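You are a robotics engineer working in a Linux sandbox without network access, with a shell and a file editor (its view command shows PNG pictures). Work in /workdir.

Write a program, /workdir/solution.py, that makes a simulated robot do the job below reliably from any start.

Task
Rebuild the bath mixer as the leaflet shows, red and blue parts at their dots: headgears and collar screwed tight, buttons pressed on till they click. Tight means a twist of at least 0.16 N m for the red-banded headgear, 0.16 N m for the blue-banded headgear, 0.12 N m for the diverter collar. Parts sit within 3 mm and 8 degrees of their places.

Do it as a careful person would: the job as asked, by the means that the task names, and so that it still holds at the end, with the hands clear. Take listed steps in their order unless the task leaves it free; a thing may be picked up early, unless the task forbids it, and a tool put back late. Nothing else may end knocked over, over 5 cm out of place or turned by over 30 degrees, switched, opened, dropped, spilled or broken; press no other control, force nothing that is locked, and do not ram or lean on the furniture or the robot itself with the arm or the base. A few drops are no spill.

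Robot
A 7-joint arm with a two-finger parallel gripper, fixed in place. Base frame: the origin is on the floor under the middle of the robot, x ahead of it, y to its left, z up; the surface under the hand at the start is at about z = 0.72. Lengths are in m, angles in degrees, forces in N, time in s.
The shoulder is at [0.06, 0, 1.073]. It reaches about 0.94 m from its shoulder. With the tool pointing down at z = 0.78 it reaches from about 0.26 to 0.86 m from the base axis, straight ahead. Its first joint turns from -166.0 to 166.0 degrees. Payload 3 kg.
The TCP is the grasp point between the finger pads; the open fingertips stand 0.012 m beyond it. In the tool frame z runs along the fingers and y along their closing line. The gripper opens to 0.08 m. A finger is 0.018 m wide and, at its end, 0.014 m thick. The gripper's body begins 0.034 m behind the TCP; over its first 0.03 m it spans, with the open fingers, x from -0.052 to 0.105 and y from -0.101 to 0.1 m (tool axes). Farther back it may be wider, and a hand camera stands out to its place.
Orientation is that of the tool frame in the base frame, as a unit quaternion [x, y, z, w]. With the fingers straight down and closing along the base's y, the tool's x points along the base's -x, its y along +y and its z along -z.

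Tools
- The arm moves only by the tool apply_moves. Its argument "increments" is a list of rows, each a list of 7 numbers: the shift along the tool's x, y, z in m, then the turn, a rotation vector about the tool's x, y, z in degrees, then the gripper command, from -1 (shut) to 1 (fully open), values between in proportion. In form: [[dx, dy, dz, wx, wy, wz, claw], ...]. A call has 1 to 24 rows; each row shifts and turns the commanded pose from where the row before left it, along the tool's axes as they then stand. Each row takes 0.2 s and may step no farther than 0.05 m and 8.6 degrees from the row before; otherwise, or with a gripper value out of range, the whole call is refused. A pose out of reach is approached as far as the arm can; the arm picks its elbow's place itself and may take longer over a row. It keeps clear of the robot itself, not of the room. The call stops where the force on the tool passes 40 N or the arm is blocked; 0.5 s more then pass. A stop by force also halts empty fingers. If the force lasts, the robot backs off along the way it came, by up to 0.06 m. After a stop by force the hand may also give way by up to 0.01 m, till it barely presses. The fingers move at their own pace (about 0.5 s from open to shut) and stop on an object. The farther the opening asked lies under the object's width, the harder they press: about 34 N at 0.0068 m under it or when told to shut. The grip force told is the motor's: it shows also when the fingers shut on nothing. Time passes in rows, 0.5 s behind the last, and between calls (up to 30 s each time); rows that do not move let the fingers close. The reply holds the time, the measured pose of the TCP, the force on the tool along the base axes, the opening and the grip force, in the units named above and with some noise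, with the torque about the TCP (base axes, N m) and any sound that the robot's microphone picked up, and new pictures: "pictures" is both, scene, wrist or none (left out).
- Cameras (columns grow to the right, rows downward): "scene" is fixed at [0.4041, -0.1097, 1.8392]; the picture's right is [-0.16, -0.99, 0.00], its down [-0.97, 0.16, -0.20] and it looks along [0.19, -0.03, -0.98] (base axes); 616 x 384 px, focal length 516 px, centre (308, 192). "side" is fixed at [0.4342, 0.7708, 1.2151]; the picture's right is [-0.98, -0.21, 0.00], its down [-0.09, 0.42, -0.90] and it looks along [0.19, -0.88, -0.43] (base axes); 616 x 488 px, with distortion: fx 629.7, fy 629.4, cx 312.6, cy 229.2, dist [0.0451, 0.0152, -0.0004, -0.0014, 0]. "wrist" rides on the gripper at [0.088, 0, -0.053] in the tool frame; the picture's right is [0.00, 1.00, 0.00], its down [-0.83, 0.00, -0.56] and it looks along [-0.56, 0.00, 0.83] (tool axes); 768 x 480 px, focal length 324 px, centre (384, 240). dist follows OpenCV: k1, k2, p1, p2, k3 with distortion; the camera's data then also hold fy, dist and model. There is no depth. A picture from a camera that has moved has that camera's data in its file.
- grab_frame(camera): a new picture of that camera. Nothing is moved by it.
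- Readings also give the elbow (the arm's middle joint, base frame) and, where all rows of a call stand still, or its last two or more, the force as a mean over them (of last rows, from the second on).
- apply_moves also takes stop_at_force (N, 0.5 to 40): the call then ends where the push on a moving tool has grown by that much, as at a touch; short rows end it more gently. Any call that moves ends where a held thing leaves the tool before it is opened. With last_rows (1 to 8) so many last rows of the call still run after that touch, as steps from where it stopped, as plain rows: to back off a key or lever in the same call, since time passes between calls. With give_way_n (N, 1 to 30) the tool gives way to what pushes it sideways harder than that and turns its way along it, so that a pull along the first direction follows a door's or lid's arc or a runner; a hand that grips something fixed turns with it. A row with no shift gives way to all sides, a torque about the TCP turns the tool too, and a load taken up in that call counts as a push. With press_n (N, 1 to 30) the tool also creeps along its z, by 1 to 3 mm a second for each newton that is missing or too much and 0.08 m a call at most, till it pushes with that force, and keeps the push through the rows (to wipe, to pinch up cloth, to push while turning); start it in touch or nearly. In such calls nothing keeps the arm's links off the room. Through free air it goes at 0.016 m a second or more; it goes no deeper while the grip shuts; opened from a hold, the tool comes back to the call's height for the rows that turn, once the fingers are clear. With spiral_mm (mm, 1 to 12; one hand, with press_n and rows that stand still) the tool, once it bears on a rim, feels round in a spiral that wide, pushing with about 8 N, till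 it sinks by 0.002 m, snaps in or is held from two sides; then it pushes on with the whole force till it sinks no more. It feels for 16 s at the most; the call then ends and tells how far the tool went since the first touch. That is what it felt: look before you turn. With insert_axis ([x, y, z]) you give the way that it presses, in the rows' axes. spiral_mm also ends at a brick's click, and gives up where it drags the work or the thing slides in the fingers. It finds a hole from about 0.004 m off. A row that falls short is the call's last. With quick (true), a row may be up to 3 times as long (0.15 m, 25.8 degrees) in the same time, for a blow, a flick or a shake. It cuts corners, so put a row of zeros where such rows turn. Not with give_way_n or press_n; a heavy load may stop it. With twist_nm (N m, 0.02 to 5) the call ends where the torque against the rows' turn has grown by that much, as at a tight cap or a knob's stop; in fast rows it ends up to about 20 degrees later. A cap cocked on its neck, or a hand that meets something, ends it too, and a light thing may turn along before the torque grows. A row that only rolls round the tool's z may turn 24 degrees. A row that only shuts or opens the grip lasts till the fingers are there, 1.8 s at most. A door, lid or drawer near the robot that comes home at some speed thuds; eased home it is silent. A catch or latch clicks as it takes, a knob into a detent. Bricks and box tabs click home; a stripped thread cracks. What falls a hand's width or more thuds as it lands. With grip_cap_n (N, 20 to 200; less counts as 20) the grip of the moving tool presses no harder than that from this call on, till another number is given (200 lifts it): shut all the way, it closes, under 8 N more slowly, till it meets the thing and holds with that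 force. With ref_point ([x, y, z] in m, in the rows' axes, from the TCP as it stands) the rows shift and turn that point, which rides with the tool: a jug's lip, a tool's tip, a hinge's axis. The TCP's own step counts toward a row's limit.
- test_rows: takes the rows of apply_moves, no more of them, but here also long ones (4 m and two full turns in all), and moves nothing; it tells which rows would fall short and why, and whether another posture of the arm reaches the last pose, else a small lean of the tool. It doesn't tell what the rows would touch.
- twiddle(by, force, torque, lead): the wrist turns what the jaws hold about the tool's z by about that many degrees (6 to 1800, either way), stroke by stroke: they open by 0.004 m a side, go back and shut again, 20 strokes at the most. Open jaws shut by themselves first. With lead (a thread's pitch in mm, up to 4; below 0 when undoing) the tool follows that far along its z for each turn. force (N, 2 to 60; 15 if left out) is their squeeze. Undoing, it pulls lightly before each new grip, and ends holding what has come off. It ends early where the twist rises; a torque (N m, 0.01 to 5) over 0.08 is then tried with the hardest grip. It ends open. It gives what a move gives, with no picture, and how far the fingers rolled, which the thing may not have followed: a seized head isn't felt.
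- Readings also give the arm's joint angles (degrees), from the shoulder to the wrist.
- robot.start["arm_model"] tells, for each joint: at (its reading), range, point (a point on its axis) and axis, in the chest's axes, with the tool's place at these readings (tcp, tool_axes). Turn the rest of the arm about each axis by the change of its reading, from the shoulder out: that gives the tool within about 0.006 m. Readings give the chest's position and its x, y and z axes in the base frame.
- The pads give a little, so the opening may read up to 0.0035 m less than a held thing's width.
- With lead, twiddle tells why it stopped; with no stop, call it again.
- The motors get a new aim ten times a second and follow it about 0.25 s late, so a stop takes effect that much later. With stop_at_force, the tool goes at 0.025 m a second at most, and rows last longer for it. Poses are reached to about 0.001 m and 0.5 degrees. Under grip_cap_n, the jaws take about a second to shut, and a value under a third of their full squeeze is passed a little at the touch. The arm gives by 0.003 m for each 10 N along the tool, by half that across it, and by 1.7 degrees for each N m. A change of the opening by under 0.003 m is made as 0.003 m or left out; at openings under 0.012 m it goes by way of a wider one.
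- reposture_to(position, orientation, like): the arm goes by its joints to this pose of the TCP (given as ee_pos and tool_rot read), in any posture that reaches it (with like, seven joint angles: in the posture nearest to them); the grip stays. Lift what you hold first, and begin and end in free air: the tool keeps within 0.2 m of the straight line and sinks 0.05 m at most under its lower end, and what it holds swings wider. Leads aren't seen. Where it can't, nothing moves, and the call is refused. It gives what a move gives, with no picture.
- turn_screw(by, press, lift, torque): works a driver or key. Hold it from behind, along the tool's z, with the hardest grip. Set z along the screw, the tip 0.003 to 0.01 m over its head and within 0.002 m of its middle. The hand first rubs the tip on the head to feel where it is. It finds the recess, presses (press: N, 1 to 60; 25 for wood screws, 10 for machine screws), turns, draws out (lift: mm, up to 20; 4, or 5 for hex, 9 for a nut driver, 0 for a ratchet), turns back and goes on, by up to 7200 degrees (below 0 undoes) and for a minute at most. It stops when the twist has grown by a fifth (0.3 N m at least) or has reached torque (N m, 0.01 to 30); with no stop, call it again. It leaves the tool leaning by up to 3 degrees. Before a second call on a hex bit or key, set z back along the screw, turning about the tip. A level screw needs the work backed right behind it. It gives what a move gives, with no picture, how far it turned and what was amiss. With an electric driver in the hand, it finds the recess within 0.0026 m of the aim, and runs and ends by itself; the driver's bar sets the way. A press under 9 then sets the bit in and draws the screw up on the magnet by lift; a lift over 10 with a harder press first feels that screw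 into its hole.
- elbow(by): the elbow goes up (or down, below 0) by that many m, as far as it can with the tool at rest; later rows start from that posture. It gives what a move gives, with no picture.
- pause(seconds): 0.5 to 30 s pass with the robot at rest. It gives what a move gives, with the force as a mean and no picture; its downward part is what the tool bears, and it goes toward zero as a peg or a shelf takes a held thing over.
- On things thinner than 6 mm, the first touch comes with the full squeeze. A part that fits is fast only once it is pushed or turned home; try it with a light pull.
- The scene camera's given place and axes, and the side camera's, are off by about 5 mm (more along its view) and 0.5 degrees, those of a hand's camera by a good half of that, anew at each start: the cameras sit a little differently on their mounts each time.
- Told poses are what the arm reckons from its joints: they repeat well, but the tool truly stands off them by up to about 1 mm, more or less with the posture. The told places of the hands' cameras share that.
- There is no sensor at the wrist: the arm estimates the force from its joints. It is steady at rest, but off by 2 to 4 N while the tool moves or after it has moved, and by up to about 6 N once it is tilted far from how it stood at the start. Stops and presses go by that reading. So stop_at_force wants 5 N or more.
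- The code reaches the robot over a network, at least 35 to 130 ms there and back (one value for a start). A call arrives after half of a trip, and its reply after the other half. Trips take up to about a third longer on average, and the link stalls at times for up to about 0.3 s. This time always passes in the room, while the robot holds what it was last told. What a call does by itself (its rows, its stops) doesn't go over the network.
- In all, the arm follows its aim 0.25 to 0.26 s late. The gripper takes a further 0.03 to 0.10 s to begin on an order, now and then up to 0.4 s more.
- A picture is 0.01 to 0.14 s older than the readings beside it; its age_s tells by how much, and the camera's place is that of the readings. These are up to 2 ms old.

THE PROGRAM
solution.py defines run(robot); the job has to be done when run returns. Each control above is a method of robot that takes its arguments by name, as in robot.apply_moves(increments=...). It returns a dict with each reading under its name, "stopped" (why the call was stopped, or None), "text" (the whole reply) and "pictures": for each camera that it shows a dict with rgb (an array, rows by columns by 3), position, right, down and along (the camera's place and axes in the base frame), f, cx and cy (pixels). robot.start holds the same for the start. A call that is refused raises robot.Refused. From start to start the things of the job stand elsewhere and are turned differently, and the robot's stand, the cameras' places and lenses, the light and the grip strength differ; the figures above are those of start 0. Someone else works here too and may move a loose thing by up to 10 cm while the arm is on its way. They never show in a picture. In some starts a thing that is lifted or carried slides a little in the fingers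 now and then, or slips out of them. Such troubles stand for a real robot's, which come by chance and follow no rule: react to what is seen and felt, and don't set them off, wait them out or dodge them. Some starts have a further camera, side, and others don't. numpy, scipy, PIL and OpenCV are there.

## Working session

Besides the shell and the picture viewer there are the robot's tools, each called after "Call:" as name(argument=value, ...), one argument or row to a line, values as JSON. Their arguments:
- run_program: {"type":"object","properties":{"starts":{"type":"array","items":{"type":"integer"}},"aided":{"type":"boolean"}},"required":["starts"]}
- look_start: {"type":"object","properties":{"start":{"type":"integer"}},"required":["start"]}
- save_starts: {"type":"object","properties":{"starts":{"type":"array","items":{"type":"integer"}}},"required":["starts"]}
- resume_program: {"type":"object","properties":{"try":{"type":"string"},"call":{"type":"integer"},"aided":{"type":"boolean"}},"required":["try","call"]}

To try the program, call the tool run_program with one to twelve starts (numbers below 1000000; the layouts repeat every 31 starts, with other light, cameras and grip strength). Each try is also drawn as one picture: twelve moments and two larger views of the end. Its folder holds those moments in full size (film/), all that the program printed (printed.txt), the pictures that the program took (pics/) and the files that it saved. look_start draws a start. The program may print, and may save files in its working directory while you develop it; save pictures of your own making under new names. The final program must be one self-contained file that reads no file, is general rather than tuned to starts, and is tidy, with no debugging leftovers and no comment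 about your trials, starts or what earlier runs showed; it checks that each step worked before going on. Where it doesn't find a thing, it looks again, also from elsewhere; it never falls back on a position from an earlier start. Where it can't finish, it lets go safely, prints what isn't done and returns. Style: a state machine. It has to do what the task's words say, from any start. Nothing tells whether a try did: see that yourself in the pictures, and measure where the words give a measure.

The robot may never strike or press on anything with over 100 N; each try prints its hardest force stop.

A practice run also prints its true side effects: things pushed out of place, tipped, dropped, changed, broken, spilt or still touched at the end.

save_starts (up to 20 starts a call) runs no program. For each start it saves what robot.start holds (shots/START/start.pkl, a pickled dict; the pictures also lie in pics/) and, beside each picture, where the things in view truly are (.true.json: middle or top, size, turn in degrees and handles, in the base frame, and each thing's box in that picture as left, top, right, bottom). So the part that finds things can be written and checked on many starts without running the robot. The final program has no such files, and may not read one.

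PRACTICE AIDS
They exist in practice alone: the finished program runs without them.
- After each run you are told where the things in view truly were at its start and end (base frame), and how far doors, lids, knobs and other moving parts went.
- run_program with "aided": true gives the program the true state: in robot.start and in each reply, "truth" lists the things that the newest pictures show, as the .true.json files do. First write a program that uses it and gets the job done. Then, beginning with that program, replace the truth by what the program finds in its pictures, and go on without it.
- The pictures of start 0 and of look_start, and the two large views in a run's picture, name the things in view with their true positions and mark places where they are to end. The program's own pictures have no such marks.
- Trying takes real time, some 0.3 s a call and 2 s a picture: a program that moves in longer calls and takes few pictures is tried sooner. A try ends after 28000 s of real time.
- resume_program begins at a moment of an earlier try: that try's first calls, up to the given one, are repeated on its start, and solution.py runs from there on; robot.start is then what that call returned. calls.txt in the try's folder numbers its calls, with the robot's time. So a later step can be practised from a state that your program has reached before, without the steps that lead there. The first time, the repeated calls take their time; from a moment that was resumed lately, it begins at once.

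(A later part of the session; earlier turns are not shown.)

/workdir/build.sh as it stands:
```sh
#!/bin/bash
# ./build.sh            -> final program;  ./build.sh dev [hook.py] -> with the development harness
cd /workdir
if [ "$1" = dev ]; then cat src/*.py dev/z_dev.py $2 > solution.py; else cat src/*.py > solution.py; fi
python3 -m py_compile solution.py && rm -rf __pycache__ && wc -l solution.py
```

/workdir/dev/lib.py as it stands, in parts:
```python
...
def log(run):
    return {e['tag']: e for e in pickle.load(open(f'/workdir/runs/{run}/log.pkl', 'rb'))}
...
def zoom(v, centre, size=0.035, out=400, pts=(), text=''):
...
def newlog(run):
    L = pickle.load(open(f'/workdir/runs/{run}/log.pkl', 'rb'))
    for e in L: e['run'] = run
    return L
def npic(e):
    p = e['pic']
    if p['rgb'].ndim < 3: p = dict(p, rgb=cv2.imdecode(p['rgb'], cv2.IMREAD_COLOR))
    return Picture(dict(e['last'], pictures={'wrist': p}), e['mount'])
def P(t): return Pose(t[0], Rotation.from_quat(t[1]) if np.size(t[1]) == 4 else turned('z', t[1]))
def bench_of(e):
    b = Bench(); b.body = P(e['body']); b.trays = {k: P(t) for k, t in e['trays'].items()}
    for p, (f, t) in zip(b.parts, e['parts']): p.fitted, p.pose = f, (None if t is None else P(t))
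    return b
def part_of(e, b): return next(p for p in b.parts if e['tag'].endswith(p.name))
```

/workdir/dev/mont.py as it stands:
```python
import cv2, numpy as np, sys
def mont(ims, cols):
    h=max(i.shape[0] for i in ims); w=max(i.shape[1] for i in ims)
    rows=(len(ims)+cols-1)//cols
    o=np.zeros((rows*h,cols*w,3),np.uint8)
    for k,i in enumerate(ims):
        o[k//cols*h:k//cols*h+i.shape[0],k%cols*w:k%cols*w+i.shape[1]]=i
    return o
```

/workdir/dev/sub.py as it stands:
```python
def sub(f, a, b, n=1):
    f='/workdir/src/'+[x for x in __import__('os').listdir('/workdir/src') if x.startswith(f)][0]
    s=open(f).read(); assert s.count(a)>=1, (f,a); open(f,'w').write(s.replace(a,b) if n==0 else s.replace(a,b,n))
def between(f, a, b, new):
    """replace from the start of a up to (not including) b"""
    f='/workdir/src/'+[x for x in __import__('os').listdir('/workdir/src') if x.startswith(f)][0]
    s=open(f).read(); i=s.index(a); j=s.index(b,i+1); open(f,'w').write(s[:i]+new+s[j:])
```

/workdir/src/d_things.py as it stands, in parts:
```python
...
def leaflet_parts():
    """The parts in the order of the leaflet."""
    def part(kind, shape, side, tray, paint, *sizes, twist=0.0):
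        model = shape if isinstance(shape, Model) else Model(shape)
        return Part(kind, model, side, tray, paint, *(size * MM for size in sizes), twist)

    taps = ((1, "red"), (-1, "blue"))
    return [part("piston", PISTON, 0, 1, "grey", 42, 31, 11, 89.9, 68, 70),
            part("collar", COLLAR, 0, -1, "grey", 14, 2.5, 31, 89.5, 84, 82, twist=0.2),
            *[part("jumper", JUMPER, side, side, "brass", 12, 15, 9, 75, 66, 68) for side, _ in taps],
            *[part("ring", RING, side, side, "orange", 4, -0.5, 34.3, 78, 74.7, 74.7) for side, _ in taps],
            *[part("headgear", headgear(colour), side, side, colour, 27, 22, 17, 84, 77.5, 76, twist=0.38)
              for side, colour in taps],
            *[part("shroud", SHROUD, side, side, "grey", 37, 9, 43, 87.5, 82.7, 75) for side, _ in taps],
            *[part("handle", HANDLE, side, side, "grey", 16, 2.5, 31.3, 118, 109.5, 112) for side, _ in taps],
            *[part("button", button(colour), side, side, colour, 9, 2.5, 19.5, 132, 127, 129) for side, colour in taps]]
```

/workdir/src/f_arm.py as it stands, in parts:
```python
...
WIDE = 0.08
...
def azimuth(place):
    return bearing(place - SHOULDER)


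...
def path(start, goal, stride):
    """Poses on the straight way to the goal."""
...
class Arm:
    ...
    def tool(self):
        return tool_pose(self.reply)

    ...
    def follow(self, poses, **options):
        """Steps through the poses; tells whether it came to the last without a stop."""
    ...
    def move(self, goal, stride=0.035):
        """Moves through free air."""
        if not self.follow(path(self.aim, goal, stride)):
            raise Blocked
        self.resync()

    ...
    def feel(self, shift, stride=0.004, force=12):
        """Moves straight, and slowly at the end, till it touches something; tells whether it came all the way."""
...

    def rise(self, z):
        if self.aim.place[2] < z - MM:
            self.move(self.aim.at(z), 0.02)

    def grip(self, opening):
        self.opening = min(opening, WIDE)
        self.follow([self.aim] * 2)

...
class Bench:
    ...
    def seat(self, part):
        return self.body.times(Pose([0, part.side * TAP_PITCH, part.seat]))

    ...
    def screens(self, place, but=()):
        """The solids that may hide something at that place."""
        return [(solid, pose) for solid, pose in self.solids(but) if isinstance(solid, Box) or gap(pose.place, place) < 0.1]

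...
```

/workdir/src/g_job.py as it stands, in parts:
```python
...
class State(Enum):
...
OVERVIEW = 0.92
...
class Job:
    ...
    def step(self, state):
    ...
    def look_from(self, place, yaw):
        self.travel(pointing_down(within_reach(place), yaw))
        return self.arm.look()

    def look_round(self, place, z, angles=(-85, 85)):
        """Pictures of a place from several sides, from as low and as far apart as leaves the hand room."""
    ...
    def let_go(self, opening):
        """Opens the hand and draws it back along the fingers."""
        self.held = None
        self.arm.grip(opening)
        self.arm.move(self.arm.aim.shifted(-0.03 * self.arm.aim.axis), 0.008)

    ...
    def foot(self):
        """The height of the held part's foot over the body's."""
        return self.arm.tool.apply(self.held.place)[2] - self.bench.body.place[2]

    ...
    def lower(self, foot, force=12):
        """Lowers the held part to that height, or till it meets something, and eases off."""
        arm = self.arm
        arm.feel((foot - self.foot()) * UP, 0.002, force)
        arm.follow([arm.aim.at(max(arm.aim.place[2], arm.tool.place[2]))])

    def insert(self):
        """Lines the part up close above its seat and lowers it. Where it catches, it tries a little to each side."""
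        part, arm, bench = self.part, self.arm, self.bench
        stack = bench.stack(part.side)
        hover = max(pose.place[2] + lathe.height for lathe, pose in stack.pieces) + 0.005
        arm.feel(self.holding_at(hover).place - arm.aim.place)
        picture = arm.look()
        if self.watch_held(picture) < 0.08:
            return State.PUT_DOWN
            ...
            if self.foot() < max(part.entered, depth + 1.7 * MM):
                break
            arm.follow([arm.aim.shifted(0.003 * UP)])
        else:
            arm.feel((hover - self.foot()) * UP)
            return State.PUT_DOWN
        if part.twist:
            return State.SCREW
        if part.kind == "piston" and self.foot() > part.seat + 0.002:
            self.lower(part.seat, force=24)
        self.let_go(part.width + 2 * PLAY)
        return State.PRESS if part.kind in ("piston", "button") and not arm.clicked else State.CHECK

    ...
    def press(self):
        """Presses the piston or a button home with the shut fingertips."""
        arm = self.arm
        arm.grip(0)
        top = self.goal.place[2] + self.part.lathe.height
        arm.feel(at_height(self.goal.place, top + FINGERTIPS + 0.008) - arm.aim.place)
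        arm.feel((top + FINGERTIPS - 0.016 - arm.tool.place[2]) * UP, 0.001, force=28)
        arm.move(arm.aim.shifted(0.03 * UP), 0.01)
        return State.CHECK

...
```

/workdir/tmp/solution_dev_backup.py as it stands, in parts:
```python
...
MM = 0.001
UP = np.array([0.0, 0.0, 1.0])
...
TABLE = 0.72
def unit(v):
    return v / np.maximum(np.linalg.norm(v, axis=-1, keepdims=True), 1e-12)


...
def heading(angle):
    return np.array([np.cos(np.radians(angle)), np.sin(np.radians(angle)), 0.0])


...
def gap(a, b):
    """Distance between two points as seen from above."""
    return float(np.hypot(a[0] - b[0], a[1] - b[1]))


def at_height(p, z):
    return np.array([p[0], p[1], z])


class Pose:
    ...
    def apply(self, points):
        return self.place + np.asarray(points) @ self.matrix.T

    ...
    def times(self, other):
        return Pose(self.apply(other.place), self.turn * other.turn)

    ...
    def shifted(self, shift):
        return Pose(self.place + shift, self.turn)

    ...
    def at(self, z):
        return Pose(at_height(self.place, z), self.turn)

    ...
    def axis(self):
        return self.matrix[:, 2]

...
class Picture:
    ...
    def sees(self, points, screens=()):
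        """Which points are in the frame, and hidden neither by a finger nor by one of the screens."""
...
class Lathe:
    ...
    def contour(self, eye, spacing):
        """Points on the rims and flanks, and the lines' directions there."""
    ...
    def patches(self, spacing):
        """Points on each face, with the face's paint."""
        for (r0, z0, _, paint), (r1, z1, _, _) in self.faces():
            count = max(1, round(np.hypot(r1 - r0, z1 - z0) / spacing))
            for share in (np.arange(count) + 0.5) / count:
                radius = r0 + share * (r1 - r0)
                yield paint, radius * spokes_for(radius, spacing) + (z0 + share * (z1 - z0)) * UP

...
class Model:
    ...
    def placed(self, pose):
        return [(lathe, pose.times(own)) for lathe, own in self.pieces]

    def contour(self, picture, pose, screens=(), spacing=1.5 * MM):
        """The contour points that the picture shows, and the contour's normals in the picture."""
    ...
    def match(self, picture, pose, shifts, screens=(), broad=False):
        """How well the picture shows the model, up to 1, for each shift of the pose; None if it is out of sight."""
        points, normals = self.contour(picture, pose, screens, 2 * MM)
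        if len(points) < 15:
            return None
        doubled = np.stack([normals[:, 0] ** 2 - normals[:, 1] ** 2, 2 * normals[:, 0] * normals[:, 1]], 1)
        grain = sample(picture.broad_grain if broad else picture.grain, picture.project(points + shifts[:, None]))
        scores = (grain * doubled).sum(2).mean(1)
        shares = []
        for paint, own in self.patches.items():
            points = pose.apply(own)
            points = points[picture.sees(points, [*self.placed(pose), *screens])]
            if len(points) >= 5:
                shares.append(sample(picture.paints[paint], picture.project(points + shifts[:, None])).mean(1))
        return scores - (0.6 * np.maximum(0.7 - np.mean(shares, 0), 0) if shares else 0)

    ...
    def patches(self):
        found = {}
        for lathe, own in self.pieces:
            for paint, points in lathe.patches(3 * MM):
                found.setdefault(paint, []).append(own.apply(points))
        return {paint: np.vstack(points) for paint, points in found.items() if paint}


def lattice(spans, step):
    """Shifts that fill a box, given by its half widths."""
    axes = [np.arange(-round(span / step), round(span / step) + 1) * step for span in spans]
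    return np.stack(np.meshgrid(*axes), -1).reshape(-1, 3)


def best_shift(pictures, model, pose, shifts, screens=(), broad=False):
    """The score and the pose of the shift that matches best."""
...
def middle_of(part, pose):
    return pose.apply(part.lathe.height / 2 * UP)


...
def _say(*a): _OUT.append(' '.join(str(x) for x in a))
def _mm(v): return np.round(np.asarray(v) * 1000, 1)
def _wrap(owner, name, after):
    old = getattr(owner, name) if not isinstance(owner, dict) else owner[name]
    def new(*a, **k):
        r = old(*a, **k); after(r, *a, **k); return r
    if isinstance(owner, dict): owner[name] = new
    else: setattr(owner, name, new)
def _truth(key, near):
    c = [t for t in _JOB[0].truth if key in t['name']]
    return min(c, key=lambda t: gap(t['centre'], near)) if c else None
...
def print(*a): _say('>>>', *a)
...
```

View /workdir/tmp/m1.png

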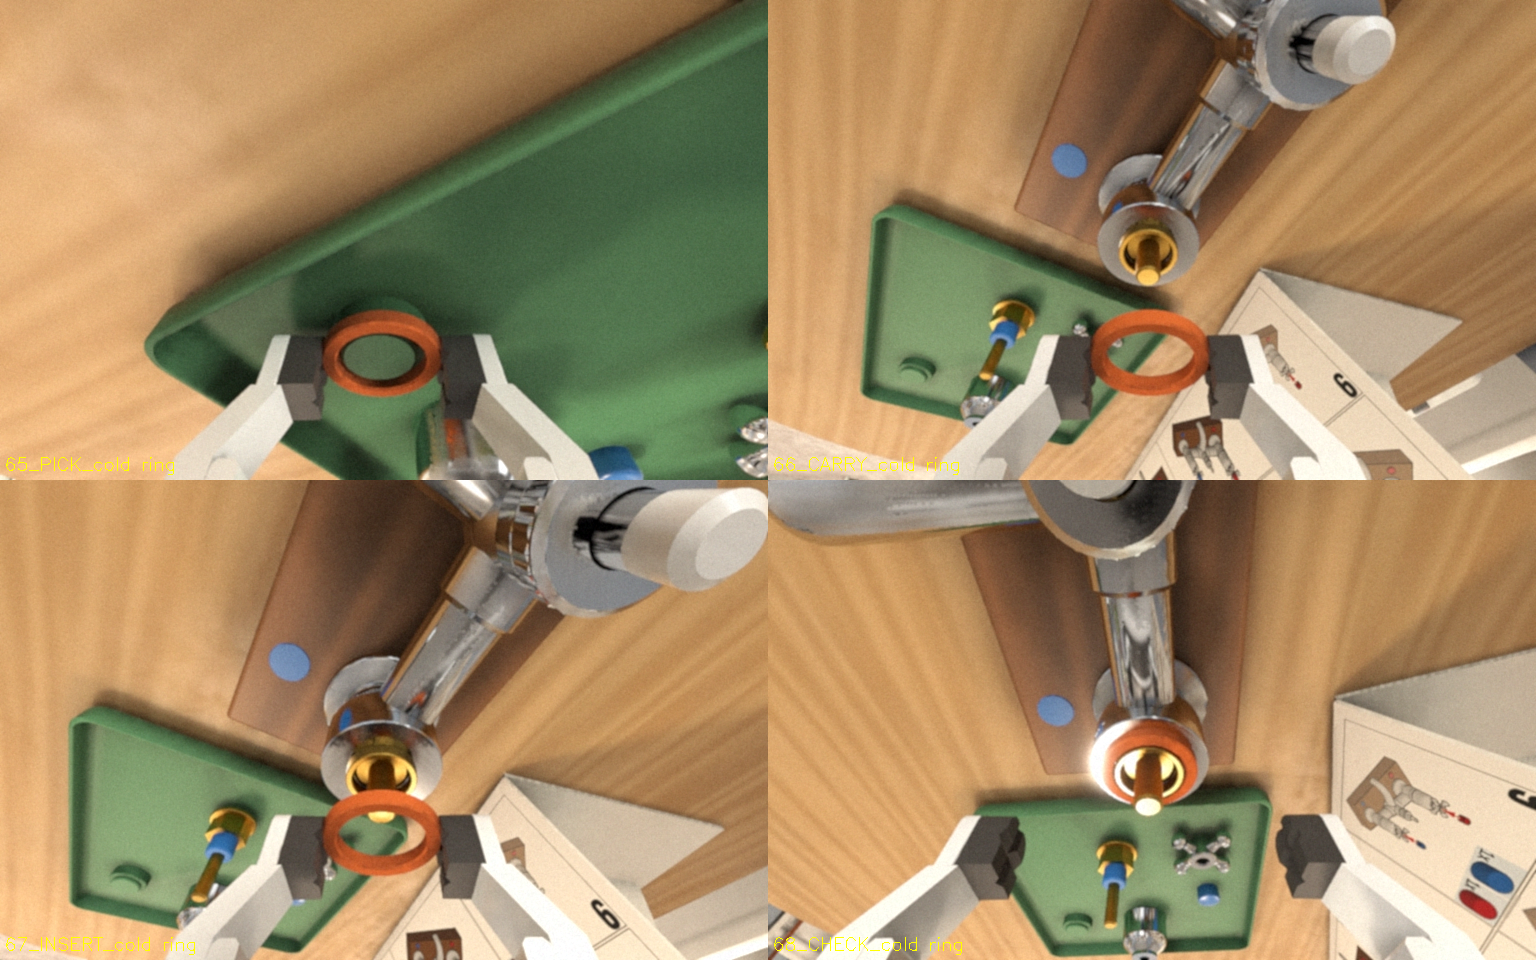

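```bash
cd /workdir && cat > py <<'EOF'
#!/bin/bash
PYTHONPATH=/workdir/dev:$PYTHONPATH exec python3 "$@"
EOF
chmod +x py; ./py - <<'EOF'
from lib import *
ims=[]
for run,ns in (('022_start5',[106]),('022_start6',[105]),('022_start19',[106]),('022_start10',[54,55,56,57]),('022_start14',[17,18,20])):
    L=newlog(run)
    for n in ns:
        e=L[n]; v=npic(e); b=bench_of(e); p=part_of(e,b); pose=p.pose
        sc=b.screens(pose.place,[p])
        s=best_shift([v],p.model,pose,lattice([.0015,.0015,0],.0005),sc)[0]
        ims.append(zoom(v,middle_of(p,pose),0.045,out=320,pts=[(p.model.contour(v,pose,sc,spacing=.003)[0],(255,0,255))],text=f"{e['tag'][:18]} {s:.2f} w{e['last']['width']*1000:.1f}"))
cv2.imwrite('tmp/m1.png',mont(ims,5))
EOF
```

```text
(no output)
```

View /workdir/tmp/m1.png

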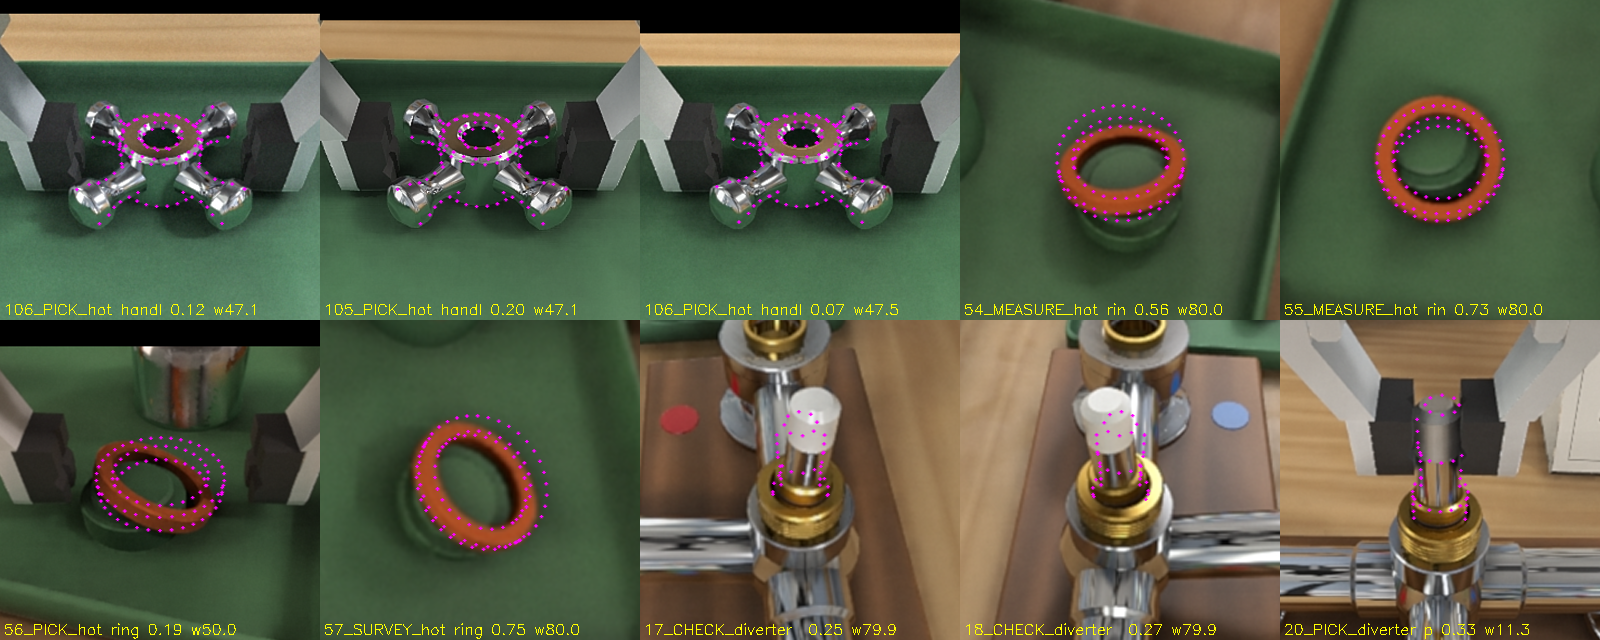

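```bash
cd /workdir && cat > dev/slides.py <<'EOF'
import re,glob,sys
for f in sorted(glob.glob(f'/workdir/runs/{sys.argv[1]}_*/trace.txt')):
    out=[]; part=''; z=None
    for l in open(f):
        m=re.match(r'([A-Z_]+) (.*) t ([\d.]+)',l)
        if m: st,part,t=m.groups()
        m=re.search(r'gripped \[(.*?)\].* g ([\d.]+)',l)
        if m: z=float(m.group(1).split()[2]); g=m.group(2)
        m=re.search(r'held #\d+ ([-\d.]+) \[(.*?)\] lean ([\d.]+)',l)
        if m and z is not None:
            n=float(m.group(2).split()[2])
            if abs(n-z)>1: out.append(f'{part}@{st[:3]} {n-z:+.1f}/{m.group(3)}')
            z=n
        if 'slipped' in l: out.append(f'{part} OUT@{st[:3]}')
    print(f.split('/')[-2], 'g',g, t, '; '.join(out))
EOF
./py dev/slides.py '0[12][892]'; cat > dev/pre.py <<'EOF'
from lib import *
from collections import defaultdict
R=defaultdict(list)
for run in sorted(os.path.basename(os.path.dirname(p)) for p in glob.glob('/workdir/runs/022_*/log.pkl')):
    L=newlog(run); seen=set()
    for e in L:
        st=e['tag'].split('_')[1]
        if st not in('PICK','CARRY','INSERT'): continue
        b=bench_of(e); p=part_of(e,b)
        if st=='PICK' and (p.name in seen or e['last']['width']<p.width+.005): continue
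        seen.add(p.name); v=npic(e)
        pose=p.pose if st=='PICK' else v.tool.times(P(e['held'])); sc=b.screens(pose.place,[p]) if st=='PICK' else ()
        sh=lattice([.0015,.0015,0],.0005) if st=='PICK' else np.outer(np.arange(-1,15,.25)*MM,v.tool.axis)
        a=best_shift([v],p.model,pose,sh,sc)[0]
        p.model.__dict__['patches']={k:x for k,x in p.model.patches.items() if k!='grey'}
        c=best_shift([v],p.model,pose,sh,sc)[0]; w=best_shift([v],p.model,pose.shifted(v.tool.matrix[:,0]*.008),sh,sc)[0]
        del p.model.__dict__['patches']
        R[st=='PICK',p.kind].append((a,c,w))
for k,x in sorted(R.items()):
    x=np.array(x); print(k,len(x),'with grey min/med',x[:,0].min().round(2),np.median(x[:,0]).round(2),'no grey',x[:,1].min().round(2),np.median(x[:,1]).round(2),'wrong max/med',x[:,2].max().round(2),np.median(x[:,2]).round(2))
EOF
./py dev/pre.py
```

```text
018_start0 g 34.3 1570.7 
019_start13 g 40.3 140.4 
019_start17 g 31.0 1167.2 
019_start22 g 32.3 132.5 
019_start28 g 34.8 1050.7 cold jumper OUT@PIC; hot ring@CAR +1.5/0.2
019_start3 g 28.0 160.9 
019_start4 g 32.0 1140.3 hot button@CAR -1.1/2.0
019_start5 g 21.0 411.6 
019_start9 g 38.6 423.4 cold jumper@CAR +10.7/0.8
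022_start10 g 23.6 619.8 hot ring OUT@CAR
022_start11 g 42.5 1129.0 
022_start12 g 26.8 1121.2 
022_start13 g 39.9 83.9 diverter piston@CAR +9.0/0.3
022_start14 g 31.4 136.2 diverter piston@CAR +1.7/0.5
022_start19 g 44.1 1099.6 cold headgear@CAR +1.5/0.8
022_start22 g 32.1 992.5 
022_start3 g 28.2 972.4 
022_start5 g 21.1 1065.9 
022_start6 g 35.4 1097.6 
022_start8 g 31.1 1088.9 cold shroud OUT@CAR; cold handle@CAR -1.7/0.0
022_start9 g 38.6 1097.0 hot headgear OUT@CAR
(False, 'button') 24 with grey min/med 0.2 0.5 no grey 0.2 0.5 wrong max/med 0.19 0.13
(False, 'collar') 20 with grey min/med 0.33 0.55 no grey 0.33 0.55 wrong max/med 0.16 0.1
(False, 'handle') 24 with grey min/med 0.28 0.48 no grey 0.28 0.48 wrong max/med 0.11 0.06
(False, 'headgear') 36 with grey min/med 0.24 0.48 no grey 0.24 0.48 wrong max/med 0.17 0.01
(False, 'jumper') 40 with grey min/med 0.17 0.47 no grey 0.17 0.47 wrong max/med 0.27 0.1
(False, 'piston') 24 with grey min/med 0.28 0.47 no grey 0.26 0.46 wrong max/med 0.36 0.27
(False, 'ring') 36 with grey min/med 0.41 0.62 no grey 0.41 0.62 wrong max/med 0.0 -0.09
(False, 'shroud') 36 with grey min/med 0.29 0.53 no grey 0.32 0.53 wrong max/med 0.13 0.07
(True, 'button') 12 with grey min/med 0.41 0.65 no grey 0.41 0.65 wrong max/med 0.1 0.04
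(True, 'collar') 10 with grey min/med 0.63 0.68 no grey 0.63 0.68 wrong max/med 0.15 0.13
(True, 'handle') 15 with grey min/med 0.07 0.48 no grey 0.44 0.51 wrong max/med 0.06 0.02
(True, 'headgear') 18 with grey min/med 0.64 0.74 no grey 0.64 0.74 wrong max/med 0.17 0.1
(True, 'jumper') 20 with grey min/med 0.61 0.7 no grey 0.61 0.7 wrong max/med 0.28 0.17
(True, 'piston') 12 with grey min/med 0.6 0.67 no grey 0.56 0.63 wrong max/med 0.09 -0.04
(True, 'ring') 19 with grey min/med 0.78 0.82 no grey 0.78 0.82 wrong max/med 0.05 -0.02
(True, 'shroud') 18 with grey min/med 0.28 0.58 no grey 0.28 0.58 wrong max/med 0.12 0.1
```

```bash
cd /workdir && for r in 019_start28 022_start8 022_start9 022_start10; do echo == $r; grep -B5 -A4 "slipped" runs/$r/trace.txt | grep -v "tool wrist\|goal-seat" | cut -c1-140; t=$(grep -A3 slipped runs/$r/trace.txt | grep -m1 SURVEY | awk '{print $NF}'); grep -B5 " $t s" runs/$r/calls.txt | awk '{printf "%s@%s ",$1,$2}'; echo; done
```

```text
== 019_start28
SURVEY cold jumper t 270.6
MEASURE cold jumper t 276.0
    pin #40 0.67 moved [0.7 0.1 0.2] z 4.2 lean 0.0 yaw 0.0 err [ 0.7 -0.4  0.7] tilt 0 yaw -90.0
PICK cold jumper t 286.1
>>> The cold jumper slipped out of the fingers.
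SURVEY cold jumper t 300.9
MEASURE cold jumper t 305.4
    pin #45 0.68 moved [1.  0.1 0. ] z 4.0 lean 0.0 yaw 0.0 err [ 1.  -0.4  0.5] tilt 0 yaw -87.0
PICK cold jumper t 315.5
187@295.1 188@295.9 189@297.1 190@297.9 191@299.7 192@300.9 
== 022_start8
PICK cold shroud t 776.0
    gripped [ 0.5  0.  20.5] w 43.0 g 30.9
CARRY cold shroud t 790.8
>>> The cold shroud slipped out of the fingers.
SURVEY cold shroud t 793.6
MEASURE cold shroud t 797.1
    pin #98 0.61 moved [ 0.4 -0.1 -0.1] z 3.9 lean 0.0 yaw 0.0 err [0.4 0.4 0.4] tilt 0 yaw -90.0
484@786.1 485@787.3 486@788.1 487@790.8 488@792.4 489@793.6 
== 022_start9
PICK hot headgear t 448.5
    gripped [-0.1  0.  33.6] w 16.9 g 38.6
CARRY hot headgear t 462.8
>>> The hot headgear slipped out of the fingers.
SURVEY hot headgear t 465.8
MEASURE hot headgear t 469.2
    pin #72 0.84 moved [ 0.7 -0.2  0.3] z 4.3 lean 0.0 yaw 0.0 err [-0.3 -0.2  0.3] tilt 0 yaw -100.0
274@458.1 275@459.4 276@460.2 277@462.8 278@464.6 279@465.8 
== 022_start10
PICK hot ring t 369.4
    gripped [-0.1  0.  11.1] w 33.6 g 23.6
CARRY hot ring t 383.1
>>> The hot ring slipped out of the fingers.
SURVEY hot ring t 385.8
MEASURE hot ring t 389.1
    pin #55 0.62 moved [-0.3 -0.2  0.1] z 12.1 lean 0.0 yaw 0.0 err [ 0.7 -0.2  1.4] tilt 23 yaw -47.0
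231@378.5 232@379.8 233@380.5 234@383.1 235@384.4 236@385.8 
```

```bash
cd /workdir
ls shots | wc -l; ls shots/0 shots/0/pics 2>/dev/null | head; ./py - <<'EOF'
from lib import *
ims=[]
for s in (0,4,5,8,10,14,17,19,21,25,27,30):
    f=glob.glob(f'/workdir/shots/{s}/pics/*scene.png')[0]; im=cv2.imread(f); im=cv2.resize(im,None,fx=.65,fy=.65,interpolation=cv2.INTER_AREA); cv2.putText(im,str(s),(5,20),0,.7,(0,255,255),2); ims.append(im)
cv2.imwrite('tmp/m1.png',mont(ims,4))
EOF
```

```text
31
shots/0:
pics
start.pkl

shots/0/pics:
000_scene.json
000_scene.png
000_scene.true.json
000_side.json
000_side.png
```

View /workdir/tmp/m1.png

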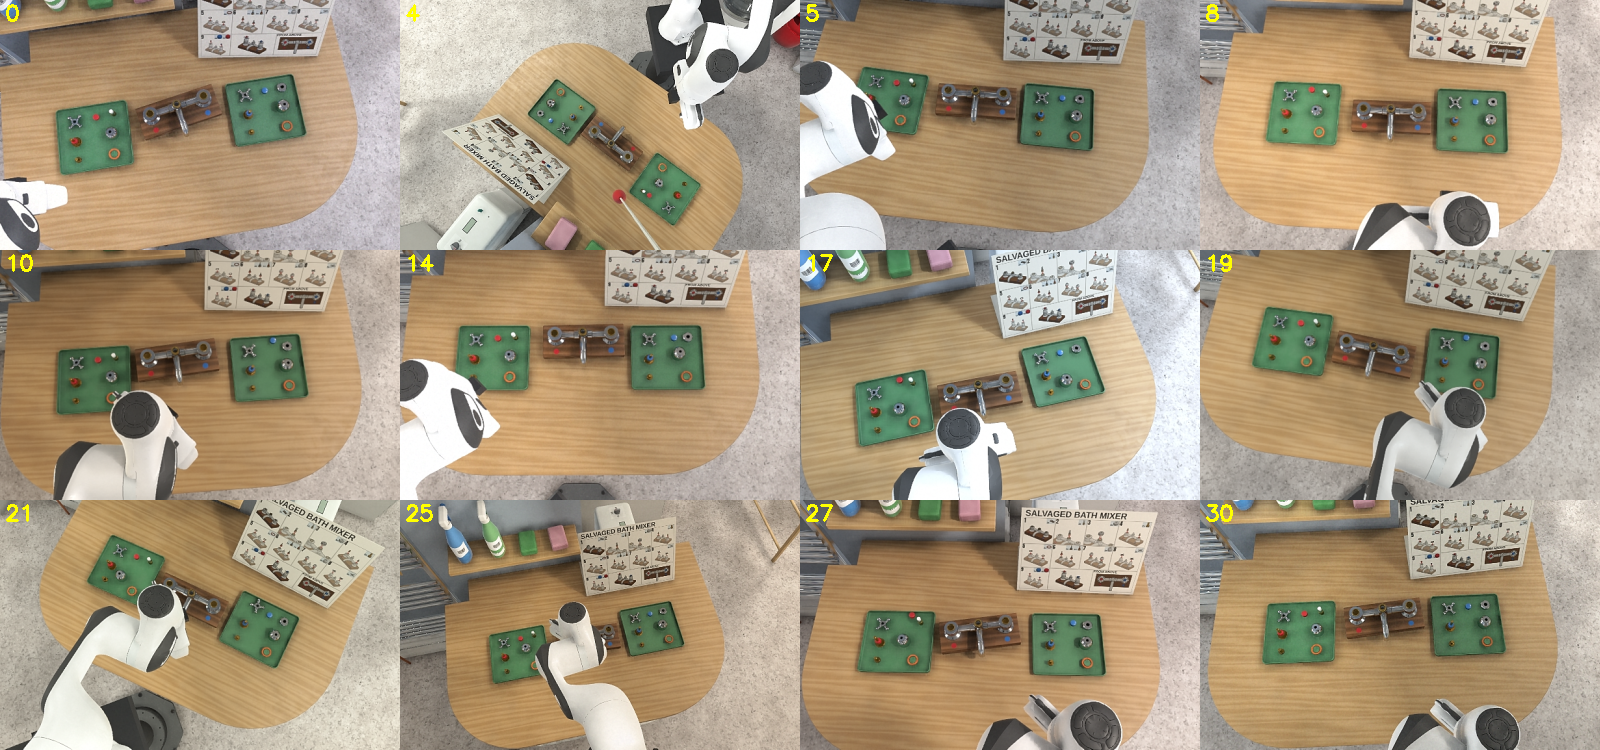

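```bash
cd /workdir && cat > solution.py <<'EOF'
def run(robot):
    print(robot.start['text'][:900])
    for i in range(3):
        r = robot.apply_moves(increments=[[0,0,-0.002,0,0,0,-1]]*2)
        print(r['ee_pos'], r['wrist_force'], r['stopped'])
EOF
```

```text
(no output)
```

Call:
resume_program(
  try="022_start13",
  call=57,
)

```text
start 13: the program ran to its end; ended at 96 s after 3 calls; force stops 0; side effects: none; picture: runs/023_start13/film.png
truly, at the start (base frame, m): bath mixer body middle [0.504, 0.478, 0.766], turned -41.0 degrees; tap jumper middle [0.219, 0.672, 0.737], turned -45.0 degrees; fibre sealing ring middle [0.304, 0.587, 0.734], turned -45.0 degrees; bell shroud middle [0.343, 0.655, 0.742], turned -77.0 degrees; crosshead handle middle [0.311, 0.761, 0.732], turned 0.0 degrees; tap jumper middle [0.629, 0.261, 0.737], turned -45.0 degrees; fibre sealing ring middle [0.714, 0.177, 0.734], turned -45.0 degrees; bell shroud middle [0.764, 0.226, 0.742], turned -45.0 degrees; crosshead handle middle [0.721, 0.351, 0.732], turned 0.0 degrees; diverter piston middle [0.409, 0.674, 0.747], turned -45.0 degrees; red-banded headgear middle [0.262, 0.714, 0.754], turned -45.0 degrees; red tap button middle [0.371, 0.708, 0.73], turned 22.0 degrees; blue-banded headgear middle [0.672, 0.304, 0.754], turned -45.0 degrees; blue tap button middle [0.781, 0.312, 0.73], turned 143.0 degrees; diverter collar middle [0.819, 0.264, 0.731], turned -45.0 degrees
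truly, at the end (base frame, m): bath mixer body middle [0.504, 0.478, 0.766], turned -41.0 degrees; tap jumper middle [0.219, 0.672, 0.737], turned -45.0 degrees; fibre sealing ring middle [0.304, 0.587, 0.734], turned -45.0 degrees; bell shroud middle [0.343, 0.655, 0.742], turned -77.0 degrees; crosshead handle middle [0.311, 0.761, 0.732], turned 0.0 degrees; tap jumper middle [0.629, 0.261, 0.737], turned -45.0 degrees; fibre sealing ring middle [0.714, 0.177, 0.734], turned -45.0 degrees; bell shroud middle [0.764, 0.226, 0.742], turned -45.0 degrees; crosshead handle middle [0.721, 0.351, 0.732], turned 0.0 degrees; diverter piston middle [0.524, 0.502, 0.813], turned -52.0 degrees; red-banded headgear middle [0.262, 0.714, 0.754], turned -45.0 degrees; red tap button middle [0.371, 0.708, 0.73], turned 22.0 degrees; blue-banded headgear middle [0.672, 0.304, 0.754], turned -45.0 degrees; blue tap button middle [0.781, 0.312, 0.73], turned 143.0 degrees; diverter collar middle [0.819, 0.264, 0.731], turned -45.0 degrees; hot tap tray middle [0.31, 0.677, 0.728], turned -45.0 degrees
time_s: 93.4
ee_pos: [0.5239, 0.5015, 0.8484]
tool_rot: [-0.417, 0.909, 0.001, -0.002]
wrist_force: [-0.1, -0.8, 2.7]
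torque: [0.03, 0.1, 0.24]
width: 0.0
grip_force: 31.0
joint angles: [50.5, 39.3, -3.8, 95.2, 3.6, 45.8, -4.2]
elbow: [0.232, 0.2, 1.265]
joints allow a turn about the tool's z of: [150.0, -230.0]
chest position: [-0.0002, 0.0, 1.0732]
chest axes: [[1.0, 0.0, 0.0001], [0.0, 1.0, 0.0001], [-0.0001, -0.0001, 1.0]]
stopped in row 24: the force on the tool changed by as much as was asked; the commanded pose now lies on the row's line, as far along as the tool got
[0.5237, 0.5013, 0.8518] [0.1, 0.4, -1.9] None
[0.5237, 0.5014, 0.8557] [-0.9, 0.1, -2.6] None
[0.5234, 0.5016, 0.8593] [-0.4, -0.1, -2.3] None
```

```bash
cd /workdir && cat > solution.py <<'EOF'
def run(robot):
    r = robot.apply_moves(increments=[[0,0,-0.0075,0,0,0,-1]]*4)
    print(r['text'][:700])
EOF
```

```text
(no output)
```

Call:
resume_program(
  try="022_start13",
  call=57,
)

```text
start 13: the program ran to its end; ended at 94 s after 1 calls; force stops 1, the hardest at 40 N; side effects: bm plunger is still touched; picture: runs/024_start13/film.png
truly, at the start (base frame, m): bath mixer body middle [0.504, 0.478, 0.766], turned -41.0 degrees; tap jumper middle [0.219, 0.672, 0.737], turned -45.0 degrees; fibre sealing ring middle [0.304, 0.587, 0.734], turned -45.0 degrees; bell shroud middle [0.343, 0.655, 0.742], turned -77.0 degrees; crosshead handle middle [0.311, 0.761, 0.732], turned 0.0 degrees; tap jumper middle [0.629, 0.261, 0.737], turned -45.0 degrees; fibre sealing ring middle [0.714, 0.177, 0.734], turned -45.0 degrees; bell shroud middle [0.764, 0.226, 0.742], turned -45.0 degrees; crosshead handle middle [0.721, 0.351, 0.732], turned 0.0 degrees; diverter piston middle [0.409, 0.674, 0.747], turned -45.0 degrees; red-banded headgear middle [0.262, 0.714, 0.754],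 turned -45.0 degrees; red tap button middle [0.371, 0.708, 0.73], turned 22.0 degrees; blue-banded headgear middle [0.672, 0.304, 0.754], turned -45.0 degrees; blue tap button middle [0.781, 0.312, 0.73], turned 143.0 degrees; diverter collar middle [0.819, 0.264, 0.731], turned -45.0 degrees
truly, at the end (base frame, m): bath mixer body middle [0.504, 0.478, 0.766], turned -41.0 degrees; tap jumper middle [0.219, 0.672, 0.737], turned -45.0 degrees; fibre sealing ring middle [0.304, 0.587, 0.734], turned -45.0 degrees; bell shroud middle [0.343, 0.655, 0.742], turned -77.0 degrees; crosshead handle middle [0.311, 0.761, 0.732], turned 0.0 degrees; tap jumper middle [0.629, 0.261, 0.737], turned -45.0 degrees; fibre sealing ring middle [0.714, 0.177, 0.734], turned -45.0 degrees; bell shroud middle [0.764, 0.226, 0.742], turned -45.0 degrees; crosshead handle middle [0.721, 0.351, 0.732], turned 0.0 degrees; diverter piston middle [0.524, 0.502, 0.813], turned -52.0 degrees; red-banded headgear middle [0.262, 0.714, 0.754], turned -45.0 degrees; red tap button middle [0.371, 0.708, 0.73], turned 22.0 degrees; blue-banded headgear middle [0.672, 0.304, 0.754], turned -45.0 degrees; blue tap button middle [0.781, 0.312, 0.73], turned 143.0 degrees; diverter collar middle [0.819, 0.264, 0.731], turned -45.0 degrees; hot tap tray middle [0.31, 0.677, 0.728], turned -45.0 degrees
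time_s: 94.2
ee_pos: [0.5239, 0.5011, 0.8485]
tool_rot: [-0.417, 0.909, 0.0, -0.002]
wrist_force: [0.6, -0.2, -0.3]
torque: [-0.05, -0.05, 0.18]
width: 0.0
grip_force: 0.2
joint angles: [50.5, 39.3, -3.8, 95.2, 3.6, 45.8, -4.2]
elbow: [0.232, 0.1999, 1.266]
joints allow a turn about the tool's z of: [150.0, -230.0]
chest position: [-0.0001, 0.0001, 1.0732]
chest axes: [[1.0, 0.0, 0.0], [0.0, 1.0, 0.0], [0.0, 0.0, 1.0]]
stops so far: 1, the hardest at 40 N
stopped in row 2: the force on the tool passed its limit at 40 N (the readings are from after the stop); the commanded pose is now the measured one
```

```bash
cd /workdir && ./py - <<'EOF'
from sub import *
sub('c','''        for paint, own in self.patches.items():
            points = pose.apply(own)
            points = points[picture.sees(points, [*self.placed(pose), *screens])]
            if len(points) >= 5:
''','''        from_above = min(pose.axis[2], unit(picture.eye - pose.place)[2]) > 0.7
        for paint, own in self.patches.items():
            points = pose.apply(own)
            points = points[picture.sees(points, [*self.placed(pose), *screens])]
            if len(points) >= 5 and (from_above or paint != "grey"):
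''')
sub('c','''for each shift of the pose; None if it is out of sight."""''','''for each shift of the pose; None if it is out of sight.

        Chrome looks grey only from above, where it mirrors the ceiling.
        """''')
sub('d','42, 31, 11, 89.9, 68, 70)','42, 21.5, 11, 89.9, 72.5, 70)')
sub('f','''    def rise(self, z):''','''    def withdraw(self, shift):
        """Moves away from a touch, slowly at first."""
        near = self.aim.shifted(0.003 * unit(shift))
        if not self.follow(path(self.aim, near, 0.0016) + path(near, self.aim.shifted(shift), 0.008)):
            raise Blocked

    def rise(self, z):''')
sub('g','self.arm.move(self.arm.aim.shifted(-0.03 * self.arm.aim.axis), 0.008)','self.arm.withdraw(-0.03 * self.arm.aim.axis)')
sub('g','arm.move(arm.aim.shifted(0.03 * UP), 0.01)','arm.withdraw(0.03 * UP)')
sub('g','0.001, force=28)','0.001, force=33)')
sub('g','''        if part.kind == "piston" and self.foot() > part.seat + 0.002:
            self.lower(part.seat, force=24)
''','''        if part.kind == "piston":
            self.push_in(depth)
''')
sub('g','''    def insert(self):''','''    def push_in(self, foot):
        """Pushes the piston's seals down the bore. The arm gives under the load, so it goes on by what is left."""
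        for _ in range(8):
            left = self.foot() - foot
            if left < MM or not self.arm.feel(-left * UP, 0.0015, force=30) or self.arm.reply["wrist_force"][2] > 30:
                break
        self.arm.follow([self.arm.aim.at(max(self.arm.aim.place[2], self.arm.tool.place[2]))])

    def insert(self):''')
EOF
cat > dev/h_drop.py <<'EOF'
def _HOOK(j):
    rng = np.random.default_rng(int(abs(j.arm.reply['ee_pos'][0]) * 1e5))
    def run():
        arm = j.arm; s = State.FIND_BODY
        while s is not State.NEXT_PART: s = j.step(s)
        for part in j.bench.parts:
            j.part = part; s = State.SURVEY
            try:
                for _ in range(8):
                    s = j.step(s)
                    if s in (State.CARRY, State.GIVE_UP): break
                if s is not State.CARRY: part.tray = 9; continue
                start = arm.aim; far = rng.random() < 0.3
                try:
                    if far:
                        arm.rise(TABLE + 0.105 + 0.04 * rng.random() + j.held.place[2])
                        arm.move(arm.aim.shifted(at_height(j.bench.seat(part).place - arm.aim.place, 0) * rng.random() * 0.9))
                    else:
                        arm.move(arm.aim.shifted(0.04 * rng.random() * UP))
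                    arm.opening = arm.width + 0.005
                    arm.follow([arm.aim.shifted(k * 0.006 * UP) for k in (1, 2, 3, 4)])
                except Dropped: pass
                where = arm.tool.place; j.held = None
                j.state = 'FELL'; arm.opening = WIDE
                _say('drop', part.name, 'far' if far else 'low', _mm(where - start.place))
                j.look_from(at_height(where - 0.035 * heading(azimuth(where)), OVERVIEW), azimuth(where))
                t = _truth(part.kind, where)
                if t is None or gap(t['centre'], where) > 0.25:
                    j.look_from(at_height(where, 1.0), azimuth(where) + 30); t = _truth(part.kind, where)
                _say('  fell', None if t is None else (t['name'], _mm(np.array(t['centre']) - at_height(where, TABLE)), t['tilt']))
                if t is not None and t['centre'][2] > 0.7:
                    j.state = 'CLOSE'; j.look_round(np.array(t['centre']), t['centre'][2] + 0.09)
                part.tray = 9; part.pose = None
            except Blocked:
                _say('blocked'); j.held = None; arm.grip(WIDE); arm.withdraw(0.05 * UP); part.tray = 9
    j.run = run
EOF
cat > dev/h_piston.py <<'EOF'
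def _HOOK(j):
    del j.bench.parts[2:]
_wrap(Arm, 'feel', lambda r, arm, *a, **k: _say('    feel', r, arm.reply['wrist_force'], arm.reply['ee_pos'][2], _mm(arm.width)) if k.get('force', 0) > 25 else None)
EOF
./build.sh dev dev/h_piston.py
```

```text
1375 solution.py
```

Call:
run_program(
  starts=[13,14],
  aided=true,
)

```text
start 13: the program ran to its end; ended at 297 s after 177 calls; force stops 0; side effects: none; picture: runs/025_start13/film.png
truly, at the start (base frame, m): bath mixer body middle [0.504, 0.478, 0.766], turned -41.0 degrees; tap jumper middle [0.219, 0.672, 0.737], turned -45.0 degrees; fibre sealing ring middle [0.304, 0.587, 0.734], turned -45.0 degrees; bell shroud middle [0.343, 0.655, 0.742], turned -77.0 degrees; crosshead handle middle [0.311, 0.761, 0.732], turned 0.0 degrees; tap jumper middle [0.629, 0.261, 0.737], turned -45.0 degrees; fibre sealing ring middle [0.714, 0.177, 0.734], turned -45.0 degrees; bell shroud middle [0.764, 0.226, 0.742], turned -45.0 degrees; crosshead handle middle [0.721, 0.351, 0.732], turned 0.0 degrees; diverter piston middle [0.409, 0.674, 0.747], turned -45.0 degrees; red-banded headgear middle [0.262, 0.714, 0.754], turned -45.0 degrees; red tap button middle [0.371, 0.708, 0.73], turned 22.0 degrees; blue-banded headgear middle [0.672, 0.304, 0.754], turned -45.0 degrees; blue tap button middle [0.781, 0.312, 0.73], turned 143.0 degrees; diverter collar middle [0.819, 0.264, 0.731], turned -45.0 degrees
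truly, at the end (base frame, m): bath mixer body middle [0.504, 0.478, 0.766], turned -41.0 degrees; tap jumper middle [0.219, 0.672, 0.737], turned -45.0 degrees; fibre sealing ring middle [0.304, 0.587, 0.734], turned -45.0 degrees; bell shroud middle [0.343, 0.655, 0.742], turned -77.0 degrees; crosshead handle middle [0.311, 0.761, 0.732], turned 0.0 degrees; tap jumper middle [0.629, 0.26, 0.737], turned -45.0 degrees; fibre sealing ring middle [0.714, 0.176, 0.734], turned -45.0 degrees; bell shroud middle [0.763, 0.224, 0.742], turned -45.0 degrees; crosshead handle middle [0.721, 0.349, 0.732], turned 0.0 degrees; diverter piston middle [0.524, 0.502, 0.813], turned -53.0 degrees; red-banded headgear middle [0.262, 0.714, 0.754], turned -45.0 degrees; red tap button middle [0.371, 0.708, 0.73], turned 22.0 degrees; blue-banded headgear middle [0.672, 0.303, 0.754], turned -45.0 degrees; blue tap button middle [0.78, 0.311, 0.73], turned 142.0 degrees; diverter collar middle [0.524, 0.501, 0.809], turned 44.0 degrees; cold tap tray middle [0.719, 0.265, 0.728], turned -45.0 degrees
settle rms [0.4 0.3 0.3] | >>> The mixer is rebuilt. t=296.6 real=344 cpu=5 MEASURE_BODY:1 SURVEY:3 MEASURE:3 PICK:2 CARRY:2 INSERT:2 PRESS:1 CHECK:2 PULL_TRAY:1 SCREW:1 TIGHTEN:1 RETURN_TRAYS:2

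start 14: the program ran to its end; ended at 271 s after 166 calls; force stops 0; side effects: none; picture: runs/025_start14/film.png
truly, at the start (base frame, m): bath mixer body middle [0.546, 0.486, 0.766], turned -44.0 degrees; tap jumper middle [0.219, 0.672, 0.737], turned -45.0 degrees; fibre sealing ring middle [0.304, 0.587, 0.734], turned -45.0 degrees; bell shroud middle [0.354, 0.636, 0.742], turned -45.0 degrees; crosshead handle middle [0.311, 0.761, 0.732], turned 0.0 degrees; tap jumper middle [0.629, 0.262, 0.737], turned -45.0 degrees; fibre sealing ring middle [0.714, 0.177, 0.734], turned -45.0 degrees; bell shroud middle [0.754, 0.247, 0.742], turned 131.0 degrees; crosshead handle middle [0.721, 0.351, 0.732], turned 0.0 degrees; diverter piston middle [0.409, 0.675, 0.747], turned -45.0 degrees; red-banded headgear middle [0.262, 0.714, 0.754], turned -45.0 degrees; red tap button middle [0.365, 0.716, 0.73], turned -45.0 degrees; blue-banded headgear middle [0.672, 0.304, 0.754], turned -45.0 degrees; blue tap button middle [0.785, 0.296, 0.73], turned -25.0 degrees; diverter collar middle [0.819, 0.264, 0.731], turned -45.0 degrees; hot tap tray middle [0.31, 0.677, 0.728], turned -45.0 degrees
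truly, at the end (base frame, m): bath mixer body middle [0.546, 0.486, 0.766], turned -44.0 degrees; tap jumper middle [0.219, 0.672, 0.737], turned -45.0 degrees; fibre sealing ring middle [0.304, 0.587, 0.734], turned -45.0 degrees; bell shroud middle [0.354, 0.636, 0.742], turned -45.0 degrees; crosshead handle middle [0.311, 0.761, 0.732], turned 0.0 degrees; tap jumper middle [0.629, 0.26, 0.737], turned -45.0 degrees; fibre sealing ring middle [0.715, 0.176, 0.734], turned -45.0 degrees; bell shroud middle [0.753, 0.247, 0.742], turned 131.0 degrees; crosshead handle middle [0.72, 0.35, 0.732], turned 0.0 degrees; diverter piston middle [0.568, 0.509, 0.813], turned -57.0 degrees; red-banded headgear middle [0.262, 0.714, 0.754], turned -45.0 degrees; red tap button middle [0.365, 0.716, 0.73], turned -45.0 degrees; blue-banded headgear middle [0.671, 0.302, 0.754], turned -43.0 degrees; blue tap button middle [0.784, 0.295, 0.73], turned -24.0 degrees; diverter collar middle [0.568, 0.508, 0.809], turned 55.0 degrees; cold tap tray middle [0.719, 0.267, 0.728], turned -44.0 degrees
settle rms [0.2 0.4 0.3] | >>> The mixer is rebuilt. t=271.2 real=317 cpu=5 MEASURE_BODY:1 SURVEY:3 MEASURE:3 PICK:2 CARRY:2 INSERT:2 PRESS:1 CHECK:2 PULL_TRAY:1 SCREW:1 TIGHTEN:1 RETURN_TRAYS:2
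```

```bash
cd /workdir && for r in 13 14; do grep -m1 -A24 "^PICK" $(ls -d runs/*_start$r | tail -1)/trace.txt | cut -c1-150; done
```

```text
PICK diverter piston t 51.9
    tool wrist -3 room 18.3
    gripped [-0.1  0.  33.1] w 11.8 g 40.0
CARRY diverter piston t 66.1
    tool wrist 2 room 2.1
    held #17 0.33 [-0.1  0.  33.1] lean 0.4 w 11.8 err [ 0.4 -0.2 -0. ] tilt 0 yaw -54.0
    goal-seat [0. 0. 0.] F [-0.2, -0.9, -3.0]
INSERT diverter piston t 70.3
    held #18 0.34 [-0.1  0.  33.1] lean 0.4 w 11.8 err [0.7 0.1 0.4] tilt 0 yaw -54.0
    stop in row 11: the force on the tool c  F [-0.1, -0.4, -1.5] T 0.14 wrist 2 w 11.8 z 0.8381 foot 85.2
    feel True [-2.8, -3.0, 14.2] 0.8352 11.8
    feel True [-4.0, -2.2, 16.1] 0.8242 11.8
    goal-seat [ 0.1 -0.   0. ] F [-0.1, -1.1, -1.9]
PRESS diverter piston t 88.8
    feel True [-5.9, -7.1, 30.9] 0.8487 0.0
CHECK diverter piston t 99.9
    pin #20 0.58 moved [ 0.5  1.  -0.2] z 69.6 lean 0.0 yaw 0.0 err [ 0.3  0.6 -0.4] tilt 2 yaw -53.0
>>> The diverter piston is fitted.
NEXT_PART diverter piston t 106.8
SURVEY diverter collar t 106.8
MEASURE diverter collar t 111.8
PULL_TRAY diverter collar t 111.8
    tool wrist -67 room 71.3
SURVEY diverter collar t 128.8
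MEASURE diverter collar t 134.8
PICK diverter piston t 41.1
    tool wrist -3 room 16.4
    gripped [ 0.   0.  33.9] w 11.9 g 31.0
CARRY diverter piston t 53.5
    tool wrist 1 room 2.7
    held #15 0.53 [ 0.   0.  33.9] lean 0.2 w 11.9 err [-0.4 -0.2 -0.3] tilt 0 yaw -58.0
    goal-seat [ 0.2  0.  -0. ] F [-0.7, -0.8, -0.4]
INSERT diverter piston t 57.8
    held #16 0.52 [ 0.   0.  33.9] lean 0.2 w 11.9 err [-0.4  0.2 -0.2] tilt 0 yaw -58.0
    stop in row 12: the force on the tool c  F [-0.6, -0.3, 1.0] T -0.15 wrist 1 w 11.8 z 0.8392 foot 85.5
    feel True [-4.0, -3.0, 17.0] 0.8355 11.8
    feel True [-3.7, -3.2, 15.6] 0.8257 11.8
    goal-seat [ 0.3  0.2 -0. ] F [-0.1, 0.0, 0.0]
PRESS diverter piston t 74.0
    feel True [-5.1, -5.6, 29.4] 0.849 0.0
CHECK diverter piston t 84.1
    pin #18 0.58 moved [0.8 0.6 0.3] z 70.1 lean 0.0 yaw 0.0 err [ 0.1 -0.   0.1] tilt 2 yaw -57.0
>>> The diverter piston is fitted.
NEXT_PART diverter piston t 91.0
SURVEY diverter collar t 91.0
MEASURE diverter collar t 96.1
PULL_TRAY diverter collar t 96.1
    tool wrist -66 room 84.9
SURVEY diverter collar t 114.0
MEASURE diverter collar t 120.0
```

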